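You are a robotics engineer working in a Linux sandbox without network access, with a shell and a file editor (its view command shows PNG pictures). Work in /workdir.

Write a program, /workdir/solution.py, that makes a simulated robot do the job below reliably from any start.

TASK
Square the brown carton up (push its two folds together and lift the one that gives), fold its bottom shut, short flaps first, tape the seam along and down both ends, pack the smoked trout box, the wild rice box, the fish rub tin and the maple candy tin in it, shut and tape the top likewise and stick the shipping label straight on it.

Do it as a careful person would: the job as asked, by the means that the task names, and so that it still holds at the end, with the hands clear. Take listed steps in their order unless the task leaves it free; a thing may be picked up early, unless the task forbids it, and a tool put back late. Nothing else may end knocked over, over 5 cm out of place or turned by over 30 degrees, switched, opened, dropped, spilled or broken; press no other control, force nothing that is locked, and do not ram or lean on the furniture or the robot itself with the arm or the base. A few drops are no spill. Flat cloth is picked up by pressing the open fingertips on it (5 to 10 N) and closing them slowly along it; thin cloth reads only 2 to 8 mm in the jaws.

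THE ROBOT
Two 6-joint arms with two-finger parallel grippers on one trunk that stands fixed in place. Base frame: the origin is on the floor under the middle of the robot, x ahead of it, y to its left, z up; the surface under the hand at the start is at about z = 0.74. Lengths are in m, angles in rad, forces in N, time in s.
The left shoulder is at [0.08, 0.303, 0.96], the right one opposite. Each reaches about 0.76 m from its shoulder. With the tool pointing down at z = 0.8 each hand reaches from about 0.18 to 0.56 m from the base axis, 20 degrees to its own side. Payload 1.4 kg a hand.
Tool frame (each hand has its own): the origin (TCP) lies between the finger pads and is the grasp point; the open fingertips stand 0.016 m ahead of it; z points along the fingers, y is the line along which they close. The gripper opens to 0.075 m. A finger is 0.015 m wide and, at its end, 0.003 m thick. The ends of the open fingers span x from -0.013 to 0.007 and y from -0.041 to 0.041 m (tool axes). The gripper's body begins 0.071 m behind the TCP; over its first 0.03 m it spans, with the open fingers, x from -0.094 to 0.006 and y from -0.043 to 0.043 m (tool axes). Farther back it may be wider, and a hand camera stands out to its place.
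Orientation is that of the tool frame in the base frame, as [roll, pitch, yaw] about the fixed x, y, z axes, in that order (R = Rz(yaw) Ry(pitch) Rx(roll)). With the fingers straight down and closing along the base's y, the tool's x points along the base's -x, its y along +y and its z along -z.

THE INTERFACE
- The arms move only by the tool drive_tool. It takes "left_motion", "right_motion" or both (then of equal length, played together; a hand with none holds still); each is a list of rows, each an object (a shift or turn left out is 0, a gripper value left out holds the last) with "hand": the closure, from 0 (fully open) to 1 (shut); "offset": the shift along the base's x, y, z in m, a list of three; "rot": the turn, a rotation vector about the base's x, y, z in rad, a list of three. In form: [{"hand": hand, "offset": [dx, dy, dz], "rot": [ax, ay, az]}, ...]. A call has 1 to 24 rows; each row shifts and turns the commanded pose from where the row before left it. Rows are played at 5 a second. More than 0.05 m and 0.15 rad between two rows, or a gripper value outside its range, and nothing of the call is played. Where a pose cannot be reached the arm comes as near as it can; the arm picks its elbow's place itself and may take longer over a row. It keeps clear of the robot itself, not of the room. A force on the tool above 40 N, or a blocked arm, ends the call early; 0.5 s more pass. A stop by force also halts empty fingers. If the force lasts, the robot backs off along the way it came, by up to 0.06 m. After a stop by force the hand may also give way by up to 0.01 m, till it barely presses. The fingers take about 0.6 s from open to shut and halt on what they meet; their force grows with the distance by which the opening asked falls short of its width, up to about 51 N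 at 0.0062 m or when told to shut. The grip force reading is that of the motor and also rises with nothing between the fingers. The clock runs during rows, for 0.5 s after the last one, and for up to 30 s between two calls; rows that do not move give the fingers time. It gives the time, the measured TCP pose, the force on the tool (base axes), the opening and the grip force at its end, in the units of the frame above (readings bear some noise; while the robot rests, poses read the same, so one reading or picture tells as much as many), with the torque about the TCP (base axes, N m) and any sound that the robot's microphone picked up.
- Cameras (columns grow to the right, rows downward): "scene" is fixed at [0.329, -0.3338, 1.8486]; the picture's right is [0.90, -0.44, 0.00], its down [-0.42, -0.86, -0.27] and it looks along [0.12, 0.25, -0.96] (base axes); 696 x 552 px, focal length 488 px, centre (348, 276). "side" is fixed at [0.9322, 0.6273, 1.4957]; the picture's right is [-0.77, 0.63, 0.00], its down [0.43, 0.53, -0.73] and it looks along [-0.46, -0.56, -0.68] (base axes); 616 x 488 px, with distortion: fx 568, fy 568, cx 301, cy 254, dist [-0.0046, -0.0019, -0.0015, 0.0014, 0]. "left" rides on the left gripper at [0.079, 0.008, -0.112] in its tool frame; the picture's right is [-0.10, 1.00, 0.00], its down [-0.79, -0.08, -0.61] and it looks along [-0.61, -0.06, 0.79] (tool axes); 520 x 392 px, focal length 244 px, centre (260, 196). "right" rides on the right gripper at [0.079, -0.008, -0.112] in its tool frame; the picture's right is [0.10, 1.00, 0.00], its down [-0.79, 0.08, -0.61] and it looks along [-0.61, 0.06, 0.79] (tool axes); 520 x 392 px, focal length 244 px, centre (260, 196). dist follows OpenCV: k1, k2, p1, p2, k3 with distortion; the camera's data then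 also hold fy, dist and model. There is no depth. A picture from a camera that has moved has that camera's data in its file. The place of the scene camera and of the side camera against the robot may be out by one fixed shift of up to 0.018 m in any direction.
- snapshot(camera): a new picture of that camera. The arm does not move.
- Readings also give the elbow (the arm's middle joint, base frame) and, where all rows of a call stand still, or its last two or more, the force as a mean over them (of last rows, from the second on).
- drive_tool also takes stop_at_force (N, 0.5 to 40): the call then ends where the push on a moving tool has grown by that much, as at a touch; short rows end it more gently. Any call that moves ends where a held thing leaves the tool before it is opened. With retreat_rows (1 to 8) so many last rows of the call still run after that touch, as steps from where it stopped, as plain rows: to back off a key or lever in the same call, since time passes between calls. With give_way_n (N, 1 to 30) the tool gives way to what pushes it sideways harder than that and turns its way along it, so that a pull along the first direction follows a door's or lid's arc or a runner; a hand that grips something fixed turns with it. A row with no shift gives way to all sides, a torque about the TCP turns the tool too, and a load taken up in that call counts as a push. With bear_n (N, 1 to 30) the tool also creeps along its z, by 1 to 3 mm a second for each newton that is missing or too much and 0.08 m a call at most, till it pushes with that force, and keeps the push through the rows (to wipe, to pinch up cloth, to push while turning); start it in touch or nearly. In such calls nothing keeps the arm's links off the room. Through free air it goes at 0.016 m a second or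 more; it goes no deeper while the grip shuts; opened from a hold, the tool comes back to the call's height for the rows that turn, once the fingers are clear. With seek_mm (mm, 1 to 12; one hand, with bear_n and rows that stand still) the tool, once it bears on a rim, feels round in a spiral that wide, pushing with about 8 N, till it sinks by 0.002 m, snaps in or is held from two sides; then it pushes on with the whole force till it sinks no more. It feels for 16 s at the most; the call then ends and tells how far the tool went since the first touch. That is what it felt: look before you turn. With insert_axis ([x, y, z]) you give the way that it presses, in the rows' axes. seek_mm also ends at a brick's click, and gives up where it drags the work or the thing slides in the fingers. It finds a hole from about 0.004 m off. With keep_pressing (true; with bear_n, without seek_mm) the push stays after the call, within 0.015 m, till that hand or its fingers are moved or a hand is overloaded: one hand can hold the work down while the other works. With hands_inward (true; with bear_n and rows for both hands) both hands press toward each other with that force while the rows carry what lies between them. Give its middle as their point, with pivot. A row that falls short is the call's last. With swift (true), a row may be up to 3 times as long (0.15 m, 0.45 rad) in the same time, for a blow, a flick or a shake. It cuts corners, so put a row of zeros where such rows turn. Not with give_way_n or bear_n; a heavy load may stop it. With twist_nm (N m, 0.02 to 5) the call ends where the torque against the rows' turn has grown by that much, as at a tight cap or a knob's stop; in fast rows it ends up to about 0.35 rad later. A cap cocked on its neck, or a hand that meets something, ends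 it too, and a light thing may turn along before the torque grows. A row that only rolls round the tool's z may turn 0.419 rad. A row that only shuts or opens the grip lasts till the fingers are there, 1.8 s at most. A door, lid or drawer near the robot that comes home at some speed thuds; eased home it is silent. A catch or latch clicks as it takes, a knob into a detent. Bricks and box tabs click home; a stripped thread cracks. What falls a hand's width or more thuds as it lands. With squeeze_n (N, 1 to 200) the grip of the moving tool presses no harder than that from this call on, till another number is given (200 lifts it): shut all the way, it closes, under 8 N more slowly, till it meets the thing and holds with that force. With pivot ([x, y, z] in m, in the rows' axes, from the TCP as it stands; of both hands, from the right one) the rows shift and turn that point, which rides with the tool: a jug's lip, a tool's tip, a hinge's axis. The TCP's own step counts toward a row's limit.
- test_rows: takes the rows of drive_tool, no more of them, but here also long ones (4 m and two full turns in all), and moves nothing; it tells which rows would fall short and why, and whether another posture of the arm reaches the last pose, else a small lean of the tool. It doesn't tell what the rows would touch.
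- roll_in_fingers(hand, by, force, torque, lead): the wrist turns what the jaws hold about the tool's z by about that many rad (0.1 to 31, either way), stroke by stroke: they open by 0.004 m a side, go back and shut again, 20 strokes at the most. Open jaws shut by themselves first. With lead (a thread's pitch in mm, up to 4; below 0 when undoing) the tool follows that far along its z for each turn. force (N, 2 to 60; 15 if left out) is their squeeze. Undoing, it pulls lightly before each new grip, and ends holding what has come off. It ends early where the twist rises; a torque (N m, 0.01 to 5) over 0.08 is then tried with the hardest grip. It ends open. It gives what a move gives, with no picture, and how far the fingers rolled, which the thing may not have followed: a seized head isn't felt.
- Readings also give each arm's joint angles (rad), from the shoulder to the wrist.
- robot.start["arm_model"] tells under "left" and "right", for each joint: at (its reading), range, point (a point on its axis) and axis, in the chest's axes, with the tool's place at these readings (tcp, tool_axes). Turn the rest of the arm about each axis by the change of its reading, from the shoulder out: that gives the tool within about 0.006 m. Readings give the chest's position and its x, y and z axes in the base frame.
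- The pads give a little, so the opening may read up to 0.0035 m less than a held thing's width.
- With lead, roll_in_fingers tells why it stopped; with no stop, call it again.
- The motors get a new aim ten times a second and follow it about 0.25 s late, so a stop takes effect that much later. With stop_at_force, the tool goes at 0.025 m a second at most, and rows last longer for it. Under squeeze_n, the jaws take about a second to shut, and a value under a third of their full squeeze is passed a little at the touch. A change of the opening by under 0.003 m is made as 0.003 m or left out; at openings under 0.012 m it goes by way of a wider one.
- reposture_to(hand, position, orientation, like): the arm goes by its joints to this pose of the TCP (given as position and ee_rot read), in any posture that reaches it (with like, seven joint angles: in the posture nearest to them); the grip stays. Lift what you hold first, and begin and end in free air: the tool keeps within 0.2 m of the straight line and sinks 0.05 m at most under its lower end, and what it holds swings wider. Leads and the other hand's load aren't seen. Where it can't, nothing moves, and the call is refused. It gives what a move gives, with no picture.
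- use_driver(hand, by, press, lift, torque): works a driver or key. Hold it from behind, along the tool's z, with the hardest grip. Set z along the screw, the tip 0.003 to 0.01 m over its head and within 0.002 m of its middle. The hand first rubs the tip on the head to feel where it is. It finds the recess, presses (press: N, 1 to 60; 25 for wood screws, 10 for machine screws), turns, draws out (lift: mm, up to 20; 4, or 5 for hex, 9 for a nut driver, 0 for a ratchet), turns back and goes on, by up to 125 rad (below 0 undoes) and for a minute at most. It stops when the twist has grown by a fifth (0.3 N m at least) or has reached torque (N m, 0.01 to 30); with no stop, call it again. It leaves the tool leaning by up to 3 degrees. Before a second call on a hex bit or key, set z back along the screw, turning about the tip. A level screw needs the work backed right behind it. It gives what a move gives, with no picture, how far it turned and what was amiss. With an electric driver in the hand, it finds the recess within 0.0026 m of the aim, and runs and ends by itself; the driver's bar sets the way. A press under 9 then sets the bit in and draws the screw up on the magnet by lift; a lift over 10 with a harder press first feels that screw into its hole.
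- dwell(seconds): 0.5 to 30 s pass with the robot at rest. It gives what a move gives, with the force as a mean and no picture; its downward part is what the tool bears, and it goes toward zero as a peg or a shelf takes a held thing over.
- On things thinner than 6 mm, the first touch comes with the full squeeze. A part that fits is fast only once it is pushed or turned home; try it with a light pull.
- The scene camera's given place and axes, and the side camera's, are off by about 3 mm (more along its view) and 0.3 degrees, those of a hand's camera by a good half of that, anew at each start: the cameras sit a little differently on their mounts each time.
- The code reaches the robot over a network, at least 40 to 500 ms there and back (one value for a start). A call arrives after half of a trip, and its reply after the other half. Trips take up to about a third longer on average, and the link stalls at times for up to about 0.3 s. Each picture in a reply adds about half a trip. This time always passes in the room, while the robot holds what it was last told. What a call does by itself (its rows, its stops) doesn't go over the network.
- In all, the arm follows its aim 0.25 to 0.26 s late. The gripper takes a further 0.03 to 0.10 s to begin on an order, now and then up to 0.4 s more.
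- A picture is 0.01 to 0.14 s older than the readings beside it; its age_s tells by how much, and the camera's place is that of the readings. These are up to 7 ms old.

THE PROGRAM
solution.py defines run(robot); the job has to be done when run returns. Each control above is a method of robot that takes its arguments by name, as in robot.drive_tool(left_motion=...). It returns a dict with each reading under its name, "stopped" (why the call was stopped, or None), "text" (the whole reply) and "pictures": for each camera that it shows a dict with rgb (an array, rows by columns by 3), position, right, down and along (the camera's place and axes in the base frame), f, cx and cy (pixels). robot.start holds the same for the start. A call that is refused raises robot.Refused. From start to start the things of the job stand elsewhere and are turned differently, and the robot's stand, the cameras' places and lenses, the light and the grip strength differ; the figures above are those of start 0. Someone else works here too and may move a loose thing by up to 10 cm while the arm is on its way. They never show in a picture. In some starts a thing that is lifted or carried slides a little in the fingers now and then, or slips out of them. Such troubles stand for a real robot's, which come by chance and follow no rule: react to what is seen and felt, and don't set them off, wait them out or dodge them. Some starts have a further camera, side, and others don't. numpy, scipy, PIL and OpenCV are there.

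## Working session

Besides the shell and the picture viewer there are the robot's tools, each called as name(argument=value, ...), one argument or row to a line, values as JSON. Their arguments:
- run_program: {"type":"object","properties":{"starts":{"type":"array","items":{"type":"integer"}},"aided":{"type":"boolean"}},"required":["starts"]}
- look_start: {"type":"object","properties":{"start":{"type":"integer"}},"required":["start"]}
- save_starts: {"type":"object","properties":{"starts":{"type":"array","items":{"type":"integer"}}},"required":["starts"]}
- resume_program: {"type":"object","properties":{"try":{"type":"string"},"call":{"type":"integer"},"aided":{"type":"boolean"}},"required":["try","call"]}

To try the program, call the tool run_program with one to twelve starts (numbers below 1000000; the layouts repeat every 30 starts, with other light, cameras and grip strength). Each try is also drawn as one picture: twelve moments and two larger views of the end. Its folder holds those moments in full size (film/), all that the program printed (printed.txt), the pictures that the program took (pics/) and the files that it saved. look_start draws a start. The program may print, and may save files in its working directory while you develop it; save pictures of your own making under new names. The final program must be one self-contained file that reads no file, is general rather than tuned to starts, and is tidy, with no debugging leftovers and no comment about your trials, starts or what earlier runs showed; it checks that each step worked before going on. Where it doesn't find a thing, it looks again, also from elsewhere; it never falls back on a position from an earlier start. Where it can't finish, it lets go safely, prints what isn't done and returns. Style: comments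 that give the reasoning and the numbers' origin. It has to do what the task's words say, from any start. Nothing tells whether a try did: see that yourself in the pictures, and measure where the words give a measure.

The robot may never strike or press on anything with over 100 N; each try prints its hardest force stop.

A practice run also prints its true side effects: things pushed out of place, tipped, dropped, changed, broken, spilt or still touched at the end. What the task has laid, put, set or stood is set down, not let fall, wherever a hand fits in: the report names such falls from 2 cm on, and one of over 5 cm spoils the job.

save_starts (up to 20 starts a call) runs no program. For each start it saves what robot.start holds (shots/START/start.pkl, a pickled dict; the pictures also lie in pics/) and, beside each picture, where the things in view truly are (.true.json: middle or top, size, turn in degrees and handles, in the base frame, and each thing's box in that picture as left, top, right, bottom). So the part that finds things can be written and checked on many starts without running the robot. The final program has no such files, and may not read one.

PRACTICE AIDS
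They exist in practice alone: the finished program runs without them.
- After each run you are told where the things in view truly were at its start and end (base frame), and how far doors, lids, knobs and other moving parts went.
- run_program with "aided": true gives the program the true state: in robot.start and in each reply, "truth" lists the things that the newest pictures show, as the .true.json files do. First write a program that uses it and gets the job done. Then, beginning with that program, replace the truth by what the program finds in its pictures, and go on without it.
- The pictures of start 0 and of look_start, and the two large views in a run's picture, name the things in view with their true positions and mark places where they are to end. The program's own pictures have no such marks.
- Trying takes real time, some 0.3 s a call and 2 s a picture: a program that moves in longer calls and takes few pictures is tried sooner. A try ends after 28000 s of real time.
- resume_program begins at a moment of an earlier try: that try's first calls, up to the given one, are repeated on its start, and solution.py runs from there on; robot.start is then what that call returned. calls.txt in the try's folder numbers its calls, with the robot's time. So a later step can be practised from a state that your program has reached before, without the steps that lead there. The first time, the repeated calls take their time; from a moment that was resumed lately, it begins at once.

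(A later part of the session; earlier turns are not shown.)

run_program(
  starts=[181,182,184,187,189,191,192,201,202,205,207,209],
  aided=true,
)

```text
start 181: the program ran to its end; ended at 1154 s after 640 calls; force stops 0; side effects: none; picture: runs/120_start181/film.png
truly, at the start (base frame, m): brown carton middle [0.499, -0.005, 0.742], turned -125.0 degrees; smoked trout box middle [0.35, 0.322, 0.754], turned -91.0 degrees; brown carton inside top [0.462, 0.02, 0.823], turned -125.0 degrees; wild rice box middle [0.446, 0.196, 0.758], turned 177.0 degrees; fish rub tin middle [0.564, 0.247, 0.759], turned -124.0 degrees; maple candy tin middle [0.447, 0.302, 0.759], turned -160.0 degrees; shipping label middle [0.434, -0.541, 0.815], turned -64.0 degrees; brown carton back bottom flap middle [0.333, -0.084, 0.751], turned to 0.0 degrees (shut 90.0, open 0.0); brown carton back wall middle [0.407, -0.137, 0.751], turned to 178.0 degrees (shut 90.0, open 0.0); brown carton left bottom flap middle [0.445, 0.069, 0.748], turned to 0.0 degrees (shut 90.0, open 0.0); brown carton front bottom flap middle [0.424, 0.047, 0.742], turned to 0.0 degrees (shut 90.0, open 0.0); brown carton back top flap middle [0.482, -0.189, 0.751], turned to 0.0 degrees (shut 90.0, open 0.0); brown carton left wall middle [0.516, 0.019, 0.748], turned to 2.0 degrees (shut 90.0, open 0.0); brown carton front top flap middle [0.574, -0.058, 0.742], turned to 0.0 degrees (shut 90.0, open 0.0); brown carton left top flap middle [0.588, -0.031, 0.748], turned to 0.0 degrees (shut 90.0, open 0.0); blue tape gun middle [0.521, -0.344, 0.769], turned -10.0 degrees
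truly, at the end (base frame, m): brown carton middle [0.53, -0.108, 0.792], turned -86.0 degrees; smoked trout box middle [0.445, -0.11, 0.757], turned -176.0 degrees; wild rice box middle [0.44, -0.108, 0.789], turned -176.0 degrees; fish rub tin middle [0.406, -0.041, 0.767], turned 148.0 degrees; maple candy tin middle [0.486, -0.038, 0.767], turned 114.0 degrees; shipping label middle [0.416, -0.113, 0.845], turned 4.0 degrees; label feeder middle [0.458, -0.529, 0.777], turned -64.0 degrees
truly, parts that move: brown carton back bottom flap turns from 90 (shut) to 0 (open) degrees: 0 at the start, -20.3 to 90.6 on the way, 90 at the end; brown carton back wall turns from 90 (shut) to 0 (open) degrees: 178 at the start, 45 to 178 on the way, 88.1 at the end; brown carton left bottom flap turns from 90 (shut) to 0 (open) degrees: 0 at the start, -6 to 127.7 on the way, 89.7 at the end; brown carton front bottom flap turns from 90 (shut) to 0 (open) degrees: 0 at the start, -1.4 to 90.3 on the way, 90 at the end; brown carton back top flap turns from 90 (shut) to 0 (open) degrees: 0 at the start, -1.5 to 90.3 on the way, 90.3 at the end; brown carton left wall turns from 90 (shut) to 0 (open) degrees: 2 at the start, 2 to 135 on the way, 91.9 at the end; brown carton front top flap turns from 90 (shut) to 0 (open) degrees: 0 at the start, -1.9 to 90.4 on the way, 90.2 at the end; brown carton left top flap turns from 90 (shut) to 0 (open) degrees: 0 at the start, -5.5 to 124.3 on the way, 90 at the end
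640 ok

start 182: the program ran to its end; ended at 1320 s after 627 calls; force stops 0; side effects: none; picture: runs/120_start182/film.png
truly, at the start (base frame, m): brown carton middle [0.442, -0.005, 0.742], turned -77.0 degrees; smoked trout box middle [0.325, 0.241, 0.754], turned 119.0 degrees; brown carton inside top [0.399, -0.016, 0.823], turned -77.0 degrees; wild rice box middle [0.462, 0.412, 0.758], turned 36.0 degrees; fish rub tin middle [0.47, 0.195, 0.759], turned 95.0 degrees; maple candy tin middle [0.607, 0.275, 0.759], turned 88.0 degrees; shipping label middle [0.553, -0.555, 0.815], turned -110.0 degrees; brown carton left bottom flap middle [0.35, 0.004, 0.748], turned to 0.0 degrees (shut 90.0, open 0.0); brown carton front bottom flap middle [0.353, -0.026, 0.742], turned to 0.0 degrees (shut 90.0, open 0.0); brown carton back bottom flap middle [0.39, -0.182, 0.751], turned to 0.0 degrees (shut 90.0, open 0.0); brown carton left wall middle [0.435, 0.024, 0.748], turned to 2.0 degrees (shut 90.0, open 0.0); brown carton right bottom flap middle [0.4, -0.21, 0.745], turned to -0.0 degrees (shut 90.0, open 0.0); brown carton back wall middle [0.479, -0.161, 0.751], turned to 178.0 degrees (shut 90.0, open 0.0); brown carton right wall middle [0.486, -0.191, 0.745], turned to 2.0 degrees (shut 90.0, open 0.0); brown carton left top flap middle [0.52, 0.044, 0.748], turned to 0.0 degrees (shut 90.0, open 0.0); brown carton front top flap middle [0.531, 0.015, 0.742], turned to 0.0 degrees (shut 90.0, open 0.0)
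truly, at the end (base frame, m): brown carton middle [0.526, -0.105, 0.792], turned -87.0 degrees; smoked trout box middle [0.441, -0.11, 0.757], turned -178.0 degrees; brown carton inside top [0.444, -0.11, 0.748], turned -87.0 degrees; wild rice box middle [0.433, -0.104, 0.789], turned 4.0 degrees; fish rub tin middle [0.403, -0.04, 0.767], turned 9.0 degrees; maple candy tin middle [0.483, -0.029, 0.767], turned 2.0 degrees; shipping label middle [0.409, -0.115, 0.845], turned 3.0 degrees; blue tape gun middle [0.406, -0.38, 0.769], turned 2.0 degrees
truly, parts that move: brown carton left bottom flap turns from 90 (shut) to 0 (open) degrees: 0 at the start, -5.4 to 126.8 on the way, 89.7 at the end; brown carton front bottom flap turns from 90 (shut) to 0 (open) degrees: 0 at the start, -0.4 to 90.3 on the way, 90 at the end; brown carton back bottom flap turns from 90 (shut) to 0 (open) degrees: 0 at the start, -18.9 to 90.5 on the way, 90 at the end; brown carton left wall turns from 90 (shut) to 0 (open) degrees: 2 at the start, 2 to 135 on the way, 91.9 at the end; brown carton right bottom flap turns from 90 (shut) to 0 (open) degrees: -0 at the start, -0 to 156.1 on the way, 91.1 at the end; brown carton back wall turns from 90 (shut) to 0 (open) degrees: 178 at the start, 45 to 178 on the way, 88.1 at the end; brown carton right wall turns from 90 (shut) to 0 (open) degrees: 2 at the start, 2 to 135 on the way, 91.9 at the end; brown carton left top flap turns from 90 (shut) to 0 (open) degrees: 0 at the start, -5 to 123.2 on the way, 90 at the end
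627 ok

start 184: the program ran to its end; ended at 1243 s after 643 calls; force stops 0; side effects: none; picture: runs/120_start184/film.png
truly, at the start (base frame, m): brown carton middle [0.456, 0.113, 0.742], turned -69.0 degrees; smoked trout box middle [0.378, 0.35, 0.754], turned -134.0 degrees; brown carton inside top [0.414, 0.096, 0.823], turned -69.0 degrees; wild rice box middle [0.607, 0.438, 0.758], turned 164.0 degrees; fish rub tin middle [0.671, 0.315, 0.759], turned 22.0 degrees; maple candy tin middle [0.566, 0.336, 0.759], turned 69.0 degrees; shipping label middle [0.581, -0.513, 0.815], turned -94.0 degrees; brown carton front bottom flap middle [0.371, 0.079, 0.742], turned to 0.0 degrees (shut 90.0, open 0.0); brown carton left bottom flap middle [0.363, 0.109, 0.748], turned to 0.0 degrees (shut 90.0, open 0.0); brown carton back bottom flap middle [0.429, -0.07, 0.751], turned to 0.0 degrees (shut 90.0, open 0.0); brown carton left wall middle [0.445, 0.141, 0.748], turned to 2.0 degrees (shut 90.0, open 0.0); brown carton back wall middle [0.514, -0.036, 0.751], turned to 178.0 degrees (shut 90.0, open 0.0); brown carton left top flap middle [0.526, 0.172, 0.748], turned to 0.0 degrees (shut 90.0, open 0.0); brown carton front top flap middle [0.541, 0.146, 0.742], turned to 0.0 degrees (shut 90.0, open 0.0); brown carton back top flap middle [0.599, -0.003, 0.751], turned to 0.0 degrees (shut 90.0, open 0.0); blue tape gun middle [0.515, -0.299, 0.769], turned 8.0 degrees
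truly, at the end (base frame, m): brown carton middle [0.531, -0.049, 0.792], turned -86.0 degrees; smoked trout box middle [0.441, -0.055, 0.757], turned -176.0 degrees; brown carton inside top [0.449, -0.055, 0.748], turned -86.0 degrees; wild rice box middle [0.444, -0.05, 0.789], turned -175.0 degrees; fish rub tin middle [0.405, 0.013, 0.767], turned -62.0 degrees; maple candy tin middle [0.488, 0.025, 0.767], turned -9.0 degrees; shipping label middle [0.42, -0.049, 0.845], turned 2.0 degrees
truly, parts that move: brown carton front bottom flap turns from 90 (shut) to 0 (open) degrees: 0 at the start, -0.9 to 90.3 on the way, 90 at the end; brown carton left bottom flap turns from 90 (shut) to 0 (open) degrees: 0 at the start, -5.9 to 128.5 on the way, 89.7 at the end; brown carton back bottom flap turns from 90 (shut) to 0 (open) degrees: 0 at the start, -18.4 to 90.7 on the way, 90 at the end; brown carton left wall turns from 90 (shut) to 0 (open) degrees: 2 at the start, 2 to 135 on the way, 91.8 at the end; brown carton back wall turns from 90 (shut) to 0 (open) degrees: 178 at the start, 45 to 178 on the way, 88.2 at the end; brown carton left top flap turns from 90 (shut) to 0 (open) degrees: 0 at the start, -4.6 to 126.7 on the way, 90 at the end; brown carton front top flap turns from 90 (shut) to 0 (open) degrees: 0 at the start, -1.4 to 90.4 on the way, 90.2 at the end; brown carton back top flap turns from 90 (shut) to 0 (open) degrees: 0 at the start, -1.5 to 90.3 on the way, 90.3 at the end
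643 ok

start 187: the program ran to its end; ended at 1311 s after 644 calls; force stops 0; side effects: none; picture: runs/120_start187/film.png
truly, at the start (base frame, m): brown carton middle [0.429, 0.0, 0.742], turned -81.0 degrees; smoked trout box middle [0.35, 0.425, 0.754], turned -100.0 degrees; brown carton inside top [0.385, -0.006, 0.823], turned -81.0 degrees; wild rice box middle [0.613, 0.388, 0.758], turned 32.0 degrees; fish rub tin middle [0.29, 0.184, 0.759], turned -152.0 degrees; maple candy tin middle [0.405, 0.289, 0.759], turned 40.0 degrees; shipping label middle [0.381, -0.528, 0.815], turned -74.0 degrees; label feeder middle [0.406, -0.521, 0.777], turned -74.0 degrees; brown carton right bottom flap middle [0.371, -0.201, 0.745], turned to -0.0 degrees (shut 90.0, open 0.0); blue tape gun middle [0.512, -0.323, 0.769], turned -9.0 degrees; brown carton back bottom flap middle [0.362, -0.171, 0.751], turned to 0.0 degrees (shut 90.0, open 0.0); brown carton left bottom flap middle [0.338, 0.017, 0.748], turned to 0.0 degrees (shut 90.0, open 0.0); brown carton left wall middle [0.424, 0.03, 0.748], turned to 2.0 degrees (shut 90.0, open 0.0); brown carton front bottom flap middle [0.338, -0.013, 0.742], turned to 0.0 degrees (shut 90.0, open 0.0); brown carton back wall middle [0.453, -0.158, 0.751], turned to 178.0 degrees (shut 90.0, open 0.0); brown carton left top flap middle [0.511, 0.043, 0.748], turned to 0.0 degrees (shut 90.0, open 0.0)
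truly, at the end (base frame, m): brown carton middle [0.528, -0.081, 0.792], turned -85.0 degrees; smoked trout box middle [0.444, -0.083, 0.757], turned -174.0 degrees; wild rice box middle [0.441, -0.081, 0.789], turned 7.0 degrees; fish rub tin middle [0.403, -0.019, 0.767], turned 123.0 degrees; maple candy tin middle [0.481, -0.007, 0.767], turned -45.0 degrees; shipping label middle [0.411, -0.087, 0.845], turned 5.0 degrees; label feeder middle [0.406, -0.521, 0.777], turned -74.0 degrees
truly, parts that move: brown carton right bottom flap turns from 90 (shut) to 0 (open) degrees: -0 at the start, -0 to 156.1 on the way, 91.4 at the end; brown carton back bottom flap turns from 90 (shut) to 0 (open) degrees: 0 at the start, -19.3 to 90.5 on the way, 90 at the end; brown carton left bottom flap turns from 90 (shut) to 0 (open) degrees: 0 at the start, -5.7 to 126.4 on the way, 89.7 at the end; brown carton left wall turns from 90 (shut) to 0 (open) degrees: 2 at the start, 2 to 135 on the way, 91.8 at the end; brown carton front bottom flap turns from 90 (shut) to 0 (open) degrees: 0 at the start, -1.2 to 90.3 on the way, 90 at the end; brown carton back wall turns from 90 (shut) to 0 (open) degrees: 178 at the start, 45 to 178 on the way, 88.2 at the end; brown carton left top flap turns from 90 (shut) to 0 (open) degrees: 0 at the start, -5.7 to 126 on the way, 89.9 at the end; brown carton front top flap turns from 90 (shut) to 0 (open) degrees: 0 at the start, -1 to 90.4 on the way, 90.1 at the end
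644 ok

start 189: the program ran to its end; ended at 1617 s after 836 calls; force stops 0; side effects: none; picture: runs/120_start189/film.png
truly, at the start (base frame, m): brown carton middle [0.456, 0.091, 0.742], turned -108.0 degrees; smoked trout box middle [0.494, 0.433, 0.754], turned 149.0 degrees; brown carton inside top [0.414, 0.105, 0.823], turned -108.0 degrees; wild rice box middle [0.677, 0.391, 0.758], turned -89.0 degrees; fish rub tin middle [0.527, 0.288, 0.759], turned 164.0 degrees; maple candy tin middle [0.344, 0.409, 0.759], turned -23.0 degrees; shipping label middle [0.437, -0.426, 0.815], turned -93.0 degrees; brown carton back bottom flap middle [0.32, -0.032, 0.751], turned to 0.0 degrees (shut 90.0, open 0.0); brown carton back wall middle [0.407, -0.061, 0.751], turned to 178.0 degrees (shut 90.0, open 0.0); brown carton front bottom flap middle [0.369, 0.12, 0.742], turned to 0.0 degrees (shut 90.0, open 0.0); brown carton left bottom flap middle [0.382, 0.147, 0.748], turned to 0.0 degrees (shut 90.0, open 0.0); brown carton back top flap middle [0.494, -0.089, 0.751], turned to 0.0 degrees (shut 90.0, open 0.0); brown carton left wall middle [0.466, 0.12, 0.748], turned to 2.0 degrees (shut 90.0, open 0.0); brown carton front top flap middle [0.543, 0.063, 0.742], turned to 0.0 degrees (shut 90.0, open 0.0); brown carton left top flap middle [0.549, 0.093, 0.748], turned to 0.0 degrees (shut 90.0, open 0.0); blue tape gun middle [0.519, -0.24, 0.769], turned 2.0 degrees
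truly, at the end (base frame, m): brown carton middle [0.531, 0.008, 0.792], turned -86.0 degrees; smoked trout box middle [0.443, 0.003, 0.757], turned -178.0 degrees; brown carton inside top [0.449, 0.002, 0.748], turned -86.0 degrees; wild rice box middle [0.441, 0.008, 0.789], turned -177.0 degrees; fish rub tin middle [0.406, 0.069, 0.767], turned 79.0 degrees; maple candy tin middle [0.486, 0.081, 0.767], turned -108.0 degrees; shipping label middle [0.412, -0.002, 0.845], turned 4.0 degrees; label feeder middle [0.463, -0.428, 0.777], turned -93.0 degrees
truly, parts that move: brown carton back bottom flap turns from 90 (shut) to 0 (open) degrees: 0 at the start, -20.1 to 90.6 on the way, 90 at the end; brown carton back wall turns from 90 (shut) to 0 (open) degrees: 178 at the start, 45 to 178 on the way, 88.2 at the end; brown carton front bottom flap turns from 90 (shut) to 0 (open) degrees: 0 at the start, 0 to 90.3 on the way, 90 at the end; brown carton left bottom flap turns from 90 (shut) to 0 (open) degrees: 0 at the start, -5.8 to 128 on the way, 89.7 at the end; brown carton back top flap turns from 90 (shut) to 0 (open) degrees: 0 at the start, -2.9 to 90.3 on the way, 90.3 at the end; brown carton left wall turns from 90 (shut) to 0 (open) degrees: 2 at the start, 2 to 135 on the way, 91.8 at the end; brown carton front top flap turns from 90 (shut) to 0 (open) degrees: 0 at the start, -3.4 to 90.4 on the way, 90.2 at the end; brown carton left top flap turns from 90 (shut) to 0 (open) degrees: 0 at the start, -5.5 to 123.5 on the way, 90 at the end
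836 ok

start 191: the program ran to its end; ended at 1563 s after 677 calls; force stops 0; side effects: none; picture: runs/120_start191/film.png
truly, at the start (base frame, m): brown carton middle [0.405, -0.051, 0.742], turned -86.0 degrees; smoked trout box middle [0.433, 0.128, 0.754], turned -162.0 degrees; brown carton inside top [0.36, -0.054, 0.823], turned -86.0 degrees; wild rice box middle [0.492, 0.255, 0.758], turned 57.0 degrees; fish rub tin middle [0.663, 0.203, 0.759], turned -176.0 degrees; maple candy tin middle [0.591, 0.055, 0.759], turned -115.0 degrees; shipping label middle [0.423, -0.573, 0.815], turned -98.0 degrees; brown carton back bottom flap middle [0.324, -0.216, 0.751], turned to 0.0 degrees (shut 90.0, open 0.0); brown carton front bottom flap middle [0.314, -0.057, 0.742], turned to 0.0 degrees (shut 90.0, open 0.0); brown carton left bottom flap middle [0.316, -0.026, 0.748], turned to 0.0 degrees (shut 90.0, open 0.0); brown carton back wall middle [0.415, -0.21, 0.751], turned to 178.0 degrees (shut 90.0, open 0.0); brown carton left wall middle [0.403, -0.021, 0.748], turned to 2.0 degrees (shut 90.0, open 0.0); brown carton back top flap middle [0.506, -0.205, 0.751], turned to 0.0 degrees (shut 90.0, open 0.0); brown carton front top flap middle [0.496, -0.045, 0.742], turned to 0.0 degrees (shut 90.0, open 0.0); brown carton left top flap middle [0.49, -0.015, 0.748], turned to 0.0 degrees (shut 90.0, open 0.0); blue tape gun middle [0.486, -0.384, 0.769], turned -8.0 degrees
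truly, at the end (base frame, m): brown carton middle [0.533, -0.106, 0.792], turned -87.0 degrees; smoked trout box middle [0.444, -0.106, 0.757], turned -176.0 degrees; brown carton inside top [0.451, -0.111, 0.748], turned -87.0 degrees; wild rice box middle [0.445, -0.104, 0.789], turned 4.0 degrees; fish rub tin middle [0.407, -0.044, 0.767], turned 67.0 degrees; maple candy tin middle [0.482, -0.036, 0.767], turned 159.0 degrees; shipping label middle [0.414, -0.114, 0.845], turned 2.0 degrees; label feeder middle [0.449, -0.577, 0.777], turned -98.0 degrees
truly, parts that move: brown carton back bottom flap turns from 90 (shut) to 0 (open) degrees: 0 at the start, -18.7 to 90.6 on the way, 90 at the end; brown carton front bottom flap turns from 90 (shut) to 0 (open) degrees: 0 at the start, 0 to 90.3 on the way, 90 at the end; brown carton left bottom flap turns from 90 (shut) to 0 (open) degrees: 0 at the start, -6.3 to 129.1 on the way, 89.7 at the end; brown carton back wall turns from 90 (shut) to 0 (open) degrees: 178 at the start, 45 to 178 on the way, 88.2 at the end; brown carton left wall turns from 90 (shut) to 0 (open) degrees: 2 at the start, 2 to 135 on the way, 91.8 at the end; brown carton back top flap turns from 90 (shut) to 0 (open) degrees: 0 at the start, -1.5 to 90.3 on the way, 90.3 at the end; brown carton front top flap turns from 90 (shut) to 0 (open) degrees: 0 at the start, -0.2 to 90.4 on the way, 90.1 at the end; brown carton left top flap turns from 90 (shut) to 0 (open) degrees: 0 at the start, -5.2 to 125.4 on the way, 90 at the end
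677 ok

start 192: the program ran to its end; ended at 1491 s after 699 calls; force stops 0; side effects: none; picture: runs/120_start192/film.png
truly, at the start (base frame, m): brown carton middle [0.43, 0.05, 0.742], turned -90.0 degrees; smoked trout box middle [0.292, 0.349, 0.754], turned 48.0 degrees; brown carton inside top [0.385, 0.05, 0.823], turned -90.0 degrees; wild rice box middle [0.604, 0.256, 0.758], turned -47.0 degrees; fish rub tin middle [0.402, 0.338, 0.759], turned 66.0 degrees; maple candy tin middle [0.419, 0.21, 0.759], turned -169.0 degrees; shipping label middle [0.435, -0.48, 0.815], turned -90.0 degrees; brown carton back bottom flap middle [0.339, -0.11, 0.751], turned to 0.0 degrees (shut 90.0, open 0.0); brown carton front bottom flap middle [0.339, 0.05, 0.742], turned to 0.0 degrees (shut 90.0, open 0.0); brown carton left bottom flap middle [0.343, 0.08, 0.748], turned to 0.0 degrees (shut 90.0, open 0.0); brown carton left wall middle [0.43, 0.08, 0.748], turned to 2.0 degrees (shut 90.0, open 0.0); brown carton back wall middle [0.43, -0.11, 0.751], turned to 178.0 degrees (shut 90.0, open 0.0); brown carton left top flap middle [0.517, 0.08, 0.748], turned to 0.0 degrees (shut 90.0, open 0.0); brown carton front top flap middle [0.521, 0.05, 0.742], turned to 0.0 degrees (shut 90.0, open 0.0); brown carton back top flap middle [0.521, -0.11, 0.751], turned to 0.0 degrees (shut 90.0, open 0.0); blue tape gun middle [0.429, -0.32, 0.769], turned 0.0 degrees
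truly, at the end (base frame, m): brown carton middle [0.529, -0.071, 0.792], turned -86.0 degrees; smoked trout box middle [0.439, -0.076, 0.757], turned 4.0 degrees; brown carton inside top [0.447, -0.077, 0.748], turned -86.0 degrees; wild rice box middle [0.441, -0.072, 0.789], turned 4.0 degrees; fish rub tin middle [0.404, -0.01, 0.767], turned -19.0 degrees; maple candy tin middle [0.481, -0.002, 0.767], turned 109.0 degrees; shipping label middle [0.408, -0.078, 0.845], turned 4.0 degrees; label feeder middle [0.461, -0.48, 0.777], turned -90.0 degrees
truly, parts that move: brown carton back bottom flap turns from 90 (shut) to 0 (open) degrees: 0 at the start, -19.2 to 90.6 on the way, 90 at the end; brown carton front bottom flap turns from 90 (shut) to 0 (open) degrees: 0 at the start, -0.6 to 90.3 on the way, 90 at the end; brown carton left bottom flap turns from 90 (shut) to 0 (open) degrees: 0 at the start, -5.1 to 127.8 on the way, 89.7 at the end; brown carton left wall turns from 90 (shut) to 0 (open) degrees: 2 at the start, 2 to 135 on the way, 91.8 at the end; brown carton back wall turns from 90 (shut) to 0 (open) degrees: 178 at the start, 45 to 178 on the way, 88.2 at the end; brown carton left top flap turns from 90 (shut) to 0 (open) degrees: 0 at the start, -4.8 to 123.2 on the way, 90 at the end; brown carton front top flap turns from 90 (shut) to 0 (open) degrees: 0 at the start, -0.6 to 90.4 on the way, 90.2 at the end; brown carton back top flap turns from 90 (shut) to 0 (open) degrees: 0 at the start, -3.7 to 90.3 on the way, 90.3 at the end
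699 ok

start 201: the program ran to its end; ended at 1240 s after 664 calls; force stops 0; side effects: none; picture: runs/120_start201/film.png
truly, at the start (base frame, m): brown carton middle [0.421, 0.097, 0.742], turned 12.0 degrees; smoked trout box middle [0.335, 0.402, 0.754], turned -86.0 degrees; brown carton inside top [0.431, 0.053, 0.823], turned 12.0 degrees; wild rice box middle [0.565, 0.547, 0.758], turned -126.0 degrees; fish rub tin middle [0.673, 0.36, 0.759], turned -155.0 degrees; maple candy tin middle [0.482, 0.426, 0.759], turned 100.0 degrees; shipping label middle [0.437, -0.432, 0.815], turned -69.0 degrees; brown carton left bottom flap middle [0.411, 0.005, 0.748], turned to 0.0 degrees (shut 90.0, open 0.0); brown carton left wall middle [0.392, 0.091, 0.748], turned to 2.0 degrees (shut 90.0, open 0.0); brown carton front bottom flap middle [0.441, 0.008, 0.742], turned to 0.0 degrees (shut 90.0, open 0.0); brown carton left top flap middle [0.373, 0.176, 0.748], turned to 0.0 degrees (shut 90.0, open 0.0); brown carton front top flap middle [0.402, 0.186, 0.742], turned to 0.0 degrees (shut 90.0, open 0.0); blue tape gun middle [0.526, -0.19, 0.769], turned 24.0 degrees; brown carton back bottom flap middle [0.597, 0.042, 0.751], turned to 0.0 degrees (shut 90.0, open 0.0); brown carton back wall middle [0.578, 0.131, 0.751], turned to 178.0 degrees (shut 90.0, open 0.0); brown carton back top flap middle [0.558, 0.22, 0.751], turned to 0.0 degrees (shut 90.0, open 0.0)
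truly, at the end (base frame, m): brown carton middle [0.521, 0.08, 0.792], turned -84.0 degrees; smoked trout box middle [0.435, 0.072, 0.757], turned -174.0 degrees; brown carton inside top [0.44, 0.072, 0.748], turned -84.0 degrees; wild rice box middle [0.434, 0.072, 0.789], turned -174.0 degrees; fish rub tin middle [0.394, 0.136, 0.767], turned 120.0 degrees; maple candy tin middle [0.474, 0.146, 0.767], turned 16.0 degrees; shipping label middle [0.405, 0.072, 0.845], turned 5.0 degrees; label feeder middle [0.461, -0.423, 0.777], turned -69.0 degrees
truly, parts that move: brown carton left bottom flap turns from 90 (shut) to 0 (open) degrees: 0 at the start, -5.2 to 129.9 on the way, 89.7 at the end; brown carton left wall turns from 90 (shut) to 0 (open) degrees: 2 at the start, 2 to 135 on the way, 91.8 at the end; brown carton front bottom flap turns from 90 (shut) to 0 (open) degrees: 0 at the start, -1.4 to 90.3 on the way, 90 at the end; brown carton left top flap turns from 90 (shut) to 0 (open) degrees: 0 at the start, -5.4 to 124.1 on the way, 90 at the end; brown carton front top flap turns from 90 (shut) to 0 (open) degrees: 0 at the start, -1 to 90.4 on the way, 90.2 at the end; brown carton back bottom flap turns from 90 (shut) to 0 (open) degrees: 0 at the start, -19.5 to 90.4 on the way, 90 at the end; brown carton back wall turns from 90 (shut) to 0 (open) degrees: 178 at the start, 45 to 178 on the way, 88.2 at the end; brown carton back top flap turns from 90 (shut) to 0 (open) degrees: 0 at the start, -2.6 to 90.3 on the way, 90.3 at the end
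664 ok

start 202: the program ran to its end; ended at 371 s after 156 calls; force stops 0; side effects: none; picture: runs/120_start202/film.png
truly, at the start (base frame, m): smoked trout box middle [0.249, 0.428, 0.754], turned -83.0 degrees; brown carton inside top [0.481, 0.171, 0.823], turned -174.0 degrees; wild rice box middle [0.355, 0.496, 0.758], turned 67.0 degrees; fish rub tin middle [0.476, 0.517, 0.759], turned -122.0 degrees; maple candy tin middle [0.531, 0.379, 0.759], turned -150.0 degrees; shipping label middle [0.385, -0.38, 0.815], turned -90.0 degrees; brown carton right top flap middle [0.305, 0.02, 0.745], turned to -0.0 degrees (shut 90.0, open 0.0); brown carton back top flap middle [0.336, 0.02, 0.751], turned to 0.0 degrees (shut 90.0, open 0.0); brown carton right wall middle [0.296, 0.107, 0.745], turned to 2.0 degrees (shut 90.0, open 0.0); brown carton back wall middle [0.326, 0.11, 0.751], turned to 178.0 degrees (shut 90.0, open 0.0); brown carton back bottom flap middle [0.317, 0.201, 0.751], turned to 0.0 degrees (shut 90.0, open 0.0); brown carton right bottom flap middle [0.287, 0.194, 0.745], turned to -0.0 degrees (shut 90.0, open 0.0); brown carton front top flap middle [0.495, 0.036, 0.742], turned to 0.0 degrees (shut 90.0, open 0.0); blue tape gun middle [0.379, -0.22, 0.769], turned 0.0 degrees; brown carton front bottom flap middle [0.476, 0.218, 0.742], turned to 0.0 degrees (shut 90.0, open 0.0); brown carton left top flap middle [0.524, 0.043, 0.748], turned to 0.0 degrees (shut 90.0, open 0.0)
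truly, at the end (base frame, m): smoked trout box middle [0.249, 0.428, 0.754], turned -83.0 degrees; brown carton inside top [0.381, 0.097, 0.823], turned -92.0 degrees; wild rice box middle [0.355, 0.496, 0.758], turned 67.0 degrees; fish rub tin middle [0.476, 0.517, 0.759], turned -122.0 degrees; maple candy tin middle [0.531, 0.379, 0.759], turned -150.0 degrees; shipping label middle [0.385, -0.38, 0.815], turned -90.0 degrees; brown carton right top flap middle [0.506, -0.098, 0.744], turned to -0.1 degrees (shut 90.0, open 0.0); brown carton left top flap middle [0.514, 0.122, 0.748], turned to 0.1 degrees (shut 90.0, open 0.0); brown carton back top flap middle [0.511, -0.068, 0.751], turned to 0.4 degrees (shut 90.0, open 0.0); brown carton left wall middle [0.427, 0.125, 0.748], turned to 2.0 degrees (shut 90.0, open 0.0); brown carton right wall middle [0.418, -0.095, 0.745], turned to 2.0 degrees (shut 90.0, open 0.0); brown carton front top flap middle [0.517, 0.092, 0.742], turned to 0.0 degrees (shut 90.0, open 0.0); brown carton back wall middle [0.42, -0.065, 0.751], turned to 178.0 degrees (shut 90.0, open 0.0); brown carton left bottom flap middle [0.34, 0.129, 0.749], turned to -0.2 degrees (shut 90.0, open 0.0); label feeder middle [0.411, -0.38, 0.777], turned -90.0 degrees; brown carton right bottom flap middle [0.331, -0.091, 0.745], turned to 0.1 degrees (shut 90.0, open 0.0)
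truly, parts that move: brown carton right top flap turns from 90 (shut) to 0 (open) degrees: -0 at the start, -0.1 to -0 on the way, -0.1 at the end; brown carton back top flap turns from 90 (shut) to 0 (open) degrees: 0 at the start, 0 to 0.4 on the way, 0.4 at the end; brown carton right wall turns from 90 (shut) to 0 (open) degrees: 2 at the start, 2 to 2 on the way, 2 at the end; brown carton back wall turns from 90 (shut) to 0 (open) degrees: 178 at the start, 178 to 178 on the way, 178 at the end; brown carton back bottom flap turns from 90 (shut) to 0 (open) degrees: 0 at the start, 0 to 0 on the way, -0 at the end; brown carton right bottom flap turns from 90 (shut) to 0 (open) degrees: -0 at the start, -0 to 0.1 on the way, 0.1 at the end; brown carton front top flap turns from 90 (shut) to 0 (open) degrees: 0 at the start, 0 to 0.5 on the way, 0 at the end; brown carton front bottom flap turns from 90 (shut) to 0 (open) degrees: 0 at the start, 0 to 0.2 on the way, 0.2 at the end
154 FAILED the flat carton could not be slid into place @perform:2443 square_up:1621 place_flat:1533

start 205: the program ran to its end; ended at 1349 s after 623 calls; force stops 0; side effects: none; picture: runs/120_start205/film.png
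truly, at the start (base frame, m): brown carton middle [0.43, 0.041, 0.742], turned -98.0 degrees; smoked trout box middle [0.357, 0.304, 0.754], turned -152.0 degrees; brown carton inside top [0.386, 0.047, 0.823], turned -98.0 degrees; wild rice box middle [0.361, 0.205, 0.758], turned 172.0 degrees; fish rub tin middle [0.504, 0.354, 0.759], turned 32.0 degrees; maple candy tin middle [0.616, 0.141, 0.759], turned 36.0 degrees; shipping label middle [0.417, -0.528, 0.815], turned -64.0 degrees; brown carton left bottom flap middle [0.348, 0.083, 0.748], turned to 0.0 degrees (shut 90.0, open 0.0); brown carton back bottom flap middle [0.318, -0.105, 0.751], turned to 0.0 degrees (shut 90.0, open 0.0); brown carton front bottom flap middle [0.34, 0.054, 0.742], turned to 0.0 degrees (shut 90.0, open 0.0); brown carton left wall middle [0.434, 0.071, 0.748], turned to 2.0 degrees (shut 90.0, open 0.0); brown carton right bottom flap middle [0.318, -0.135, 0.745], turned to -0.0 degrees (shut 90.0, open 0.0); brown carton back wall middle [0.409, -0.117, 0.751], turned to 178.0 degrees (shut 90.0, open 0.0); brown carton right wall middle [0.405, -0.147, 0.745], turned to 2.0 degrees (shut 90.0, open 0.0); brown carton left top flap middle [0.521, 0.059, 0.748], turned to 0.0 degrees (shut 90.0, open 0.0); brown carton front top flap middle [0.521, 0.029, 0.742], turned to 0.0 degrees (shut 90.0, open 0.0)
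truly, at the end (base frame, m): brown carton middle [0.537, -0.076, 0.792], turned -85.0 degrees; smoked trout box middle [0.443, -0.084, 0.757], turned -176.0 degrees; brown carton inside top [0.455, -0.083, 0.748], turned -85.0 degrees; wild rice box middle [0.453, -0.082, 0.789], turned -174.0 degrees; fish rub tin middle [0.413, -0.02, 0.767], turned -55.0 degrees; maple candy tin middle [0.489, -0.015, 0.767], turned -38.0 degrees; shipping label middle [0.421, -0.081, 0.845], turned 4.0 degrees; label feeder middle [0.441, -0.516, 0.777], turned -64.0 degrees; blue tape gun middle [0.409, -0.325, 0.769], turned -1.0 degrees
truly, parts that move: brown carton left bottom flap turns from 90 (shut) to 0 (open) degrees: 0 at the start, -6.1 to 128.8 on the way, 89.7 at the end; brown carton back bottom flap turns from 90 (shut) to 0 (open) degrees: 0 at the start, -18.7 to 90.4 on the way, 90 at the end; brown carton front bottom flap turns from 90 (shut) to 0 (open) degrees: 0 at the start, -1.4 to 90.3 on the way, 90 at the end; brown carton left wall turns from 90 (shut) to 0 (open) degrees: 2 at the start, 2 to 135 on the way, 91.8 at the end; brown carton right bottom flap turns from 90 (shut) to 0 (open) degrees: -0 at the start, -0.1 to 155.8 on the way, 90.9 at the end; brown carton back wall turns from 90 (shut) to 0 (open) degrees: 178 at the start, 45 to 178 on the way, 88.2 at the end; brown carton right wall turns from 90 (shut) to 0 (open) degrees: 2 at the start, 2 to 135 on the way, 91.8 at the end; brown carton left top flap turns from 90 (shut) to 0 (open) degrees: 0 at the start, -5.4 to 125 on the way, 90 at the end
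623 ok

start 207: the program ran to its end; ended at 1217 s after 630 calls; force stops 0; side effects: none; picture: runs/120_start207/film.png
truly, at the start (base frame, m): brown carton middle [0.421, 0.105, 0.742], turned -82.0 degrees; smoked trout box middle [0.448, 0.317, 0.754], turned -151.0 degrees; brown carton inside top [0.377, 0.099, 0.823], turned -82.0 degrees; wild rice box middle [0.68, 0.181, 0.758], turned -45.0 degrees; fish rub tin middle [0.624, 0.294, 0.759], turned 162.0 degrees; maple candy tin middle [0.485, 0.442, 0.759], turned -176.0 degrees; shipping label middle [0.516, -0.453, 0.815], turned -113.0 degrees; brown carton back bottom flap middle [0.352, -0.065, 0.751], turned to 0.0 degrees (shut 90.0, open 0.0); brown carton front bottom flap middle [0.331, 0.093, 0.742], turned to 0.0 degrees (shut 90.0, open 0.0); brown carton back wall middle [0.443, -0.053, 0.751], turned to 178.0 degrees (shut 90.0, open 0.0); brown carton left bottom flap middle [0.331, 0.123, 0.748], turned to 0.0 degrees (shut 90.0, open 0.0); brown carton left wall middle [0.417, 0.135, 0.748], turned to 2.0 degrees (shut 90.0, open 0.0); brown carton left top flap middle [0.504, 0.147, 0.748], turned to 0.0 degrees (shut 90.0, open 0.0); brown carton back top flap middle [0.533, -0.041, 0.751], turned to 0.0 degrees (shut 90.0, open 0.0); brown carton front top flap middle [0.512, 0.117, 0.742], turned to 0.0 degrees (shut 90.0, open 0.0); blue tape gun middle [0.52, -0.255, 0.769], turned -8.0 degrees
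truly, at the end (base frame, m): brown carton middle [0.529, -0.015, 0.792], turned -85.0 degrees; smoked trout box middle [0.441, -0.019, 0.757], turned -175.0 degrees; brown carton inside top [0.448, -0.022, 0.748], turned -85.0 degrees; wild rice box middle [0.441, -0.016, 0.789], turned 4.0 degrees; fish rub tin middle [0.405, 0.047, 0.767], turned 78.0 degrees; maple candy tin middle [0.486, 0.054, 0.767], turned 101.0 degrees; shipping label middle [0.406, -0.024, 0.845], turned 5.0 degrees
truly, parts that move: brown carton back bottom flap turns from 90 (shut) to 0 (open) degrees: 0 at the start, -18.9 to 90.7 on the way, 90 at the end; brown carton front bottom flap turns from 90 (shut) to 0 (open) degrees: 0 at the start, -0.7 to 90.3 on the way, 90 at the end; brown carton back wall turns from 90 (shut) to 0 (open) degrees: 178 at the start, 45 to 178 on the way, 88.3 at the end; brown carton left bottom flap turns from 90 (shut) to 0 (open) degrees: 0 at the start, -5.7 to 123.3 on the way, 89.7 at the end; brown carton left wall turns from 90 (shut) to 0 (open) degrees: 2 at the start, 2 to 135 on the way, 91.7 at the end; brown carton left top flap turns from 90 (shut) to 0 (open) degrees: 0 at the start, -6.1 to 125.8 on the way, 90 at the end; brown carton back top flap turns from 90 (shut) to 0 (open) degrees: 0 at the start, -1.5 to 90.3 on the way, 90.3 at the end; brown carton front top flap turns from 90 (shut) to 0 (open) degrees: 0 at the start, -4.8 to 90.4 on the way, 90.2 at the end
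630 ok

start 209: the program ran to its end; ended at 1175 s after 618 calls; force stops 0; side effects: none; picture: runs/120_start209/film.png
truly, at the start (base frame, m): brown carton middle [0.53, 0.15, 0.742], turned -90.0 degrees; smoked trout box middle [0.404, 0.457, 0.754], turned 76.0 degrees; brown carton inside top [0.485, 0.15, 0.823], turned -90.0 degrees; wild rice box middle [0.522, 0.451, 0.758], turned -52.0 degrees; fish rub tin middle [0.429, 0.322, 0.759], turned -78.0 degrees; maple candy tin middle [0.651, 0.448, 0.759], turned -158.0 degrees; shipping label middle [0.535, -0.38, 0.815], turned -90.0 degrees; brown carton back bottom flap middle [0.439, -0.01, 0.751], turned to 0.0 degrees (shut 90.0, open 0.0); brown carton right bottom flap middle [0.443, -0.04, 0.745], turned to -0.0 degrees (shut 90.0, open 0.0); brown carton front bottom flap middle [0.439, 0.15, 0.742], turned to 0.0 degrees (shut 90.0, open 0.0); brown carton left bottom flap middle [0.443, 0.18, 0.748], turned to 0.0 degrees (shut 90.0, open 0.0); brown carton back wall middle [0.53, -0.01, 0.751], turned to 178.0 degrees (shut 90.0, open 0.0); brown carton left wall middle [0.53, 0.18, 0.748], turned to 2.0 degrees (shut 90.0, open 0.0); blue tape gun middle [0.529, -0.22, 0.769], turned 0.0 degrees; brown carton back top flap middle [0.621, -0.01, 0.751], turned to 0.0 degrees (shut 90.0, open 0.0); brown carton front top flap middle [0.621, 0.15, 0.742], turned to 0.0 degrees (shut 90.0, open 0.0)
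truly, at the end (base frame, m): brown carton middle [0.521, 0.024, 0.792], turned -85.0 degrees; smoked trout box middle [0.438, 0.016, 0.757], turned 5.0 degrees; brown carton inside top [0.44, 0.016, 0.748], turned -85.0 degrees; wild rice box middle [0.437, 0.019, 0.789], turned -175.0 degrees; fish rub tin middle [0.398, 0.081, 0.767], turned -163.0 degrees; maple candy tin middle [0.478, 0.093, 0.767], turned 121.0 degrees; shipping label middle [0.4, 0.007, 0.845], turned 5.0 degrees
truly, parts that move: brown carton back bottom flap turns from 90 (shut) to 0 (open) degrees: 0 at the start, -19.7 to 90.7 on the way, 90 at the end; brown carton right bottom flap turns from 90 (shut) to 0 (open) degrees: -0 at the start, -0.4 to 155.6 on the way, 91.1 at the end; brown carton front bottom flap turns from 90 (shut) to 0 (open) degrees: 0 at the start, 0 to 90.3 on the way, 90 at the end; brown carton left bottom flap turns from 90 (shut) to 0 (open) degrees: 0 at the start, -6.1 to 128.9 on the way, 89.7 at the end; brown carton back wall turns from 90 (shut) to 0 (open) degrees: 178 at the start, 45 to 178 on the way, 88.2 at the end; brown carton left wall turns from 90 (shut) to 0 (open) degrees: 2 at the start, 2 to 135 on the way, 91.8 at the end; brown carton back top flap turns from 90 (shut) to 0 (open) degrees: 0 at the start, -1.3 to 90.3 on the way, 90.1 at the end; brown carton front top flap turns from 90 (shut) to 0 (open) degrees: 0 at the start, -1.3 to 90.4 on the way, 90.1 at the end
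618 ok
```

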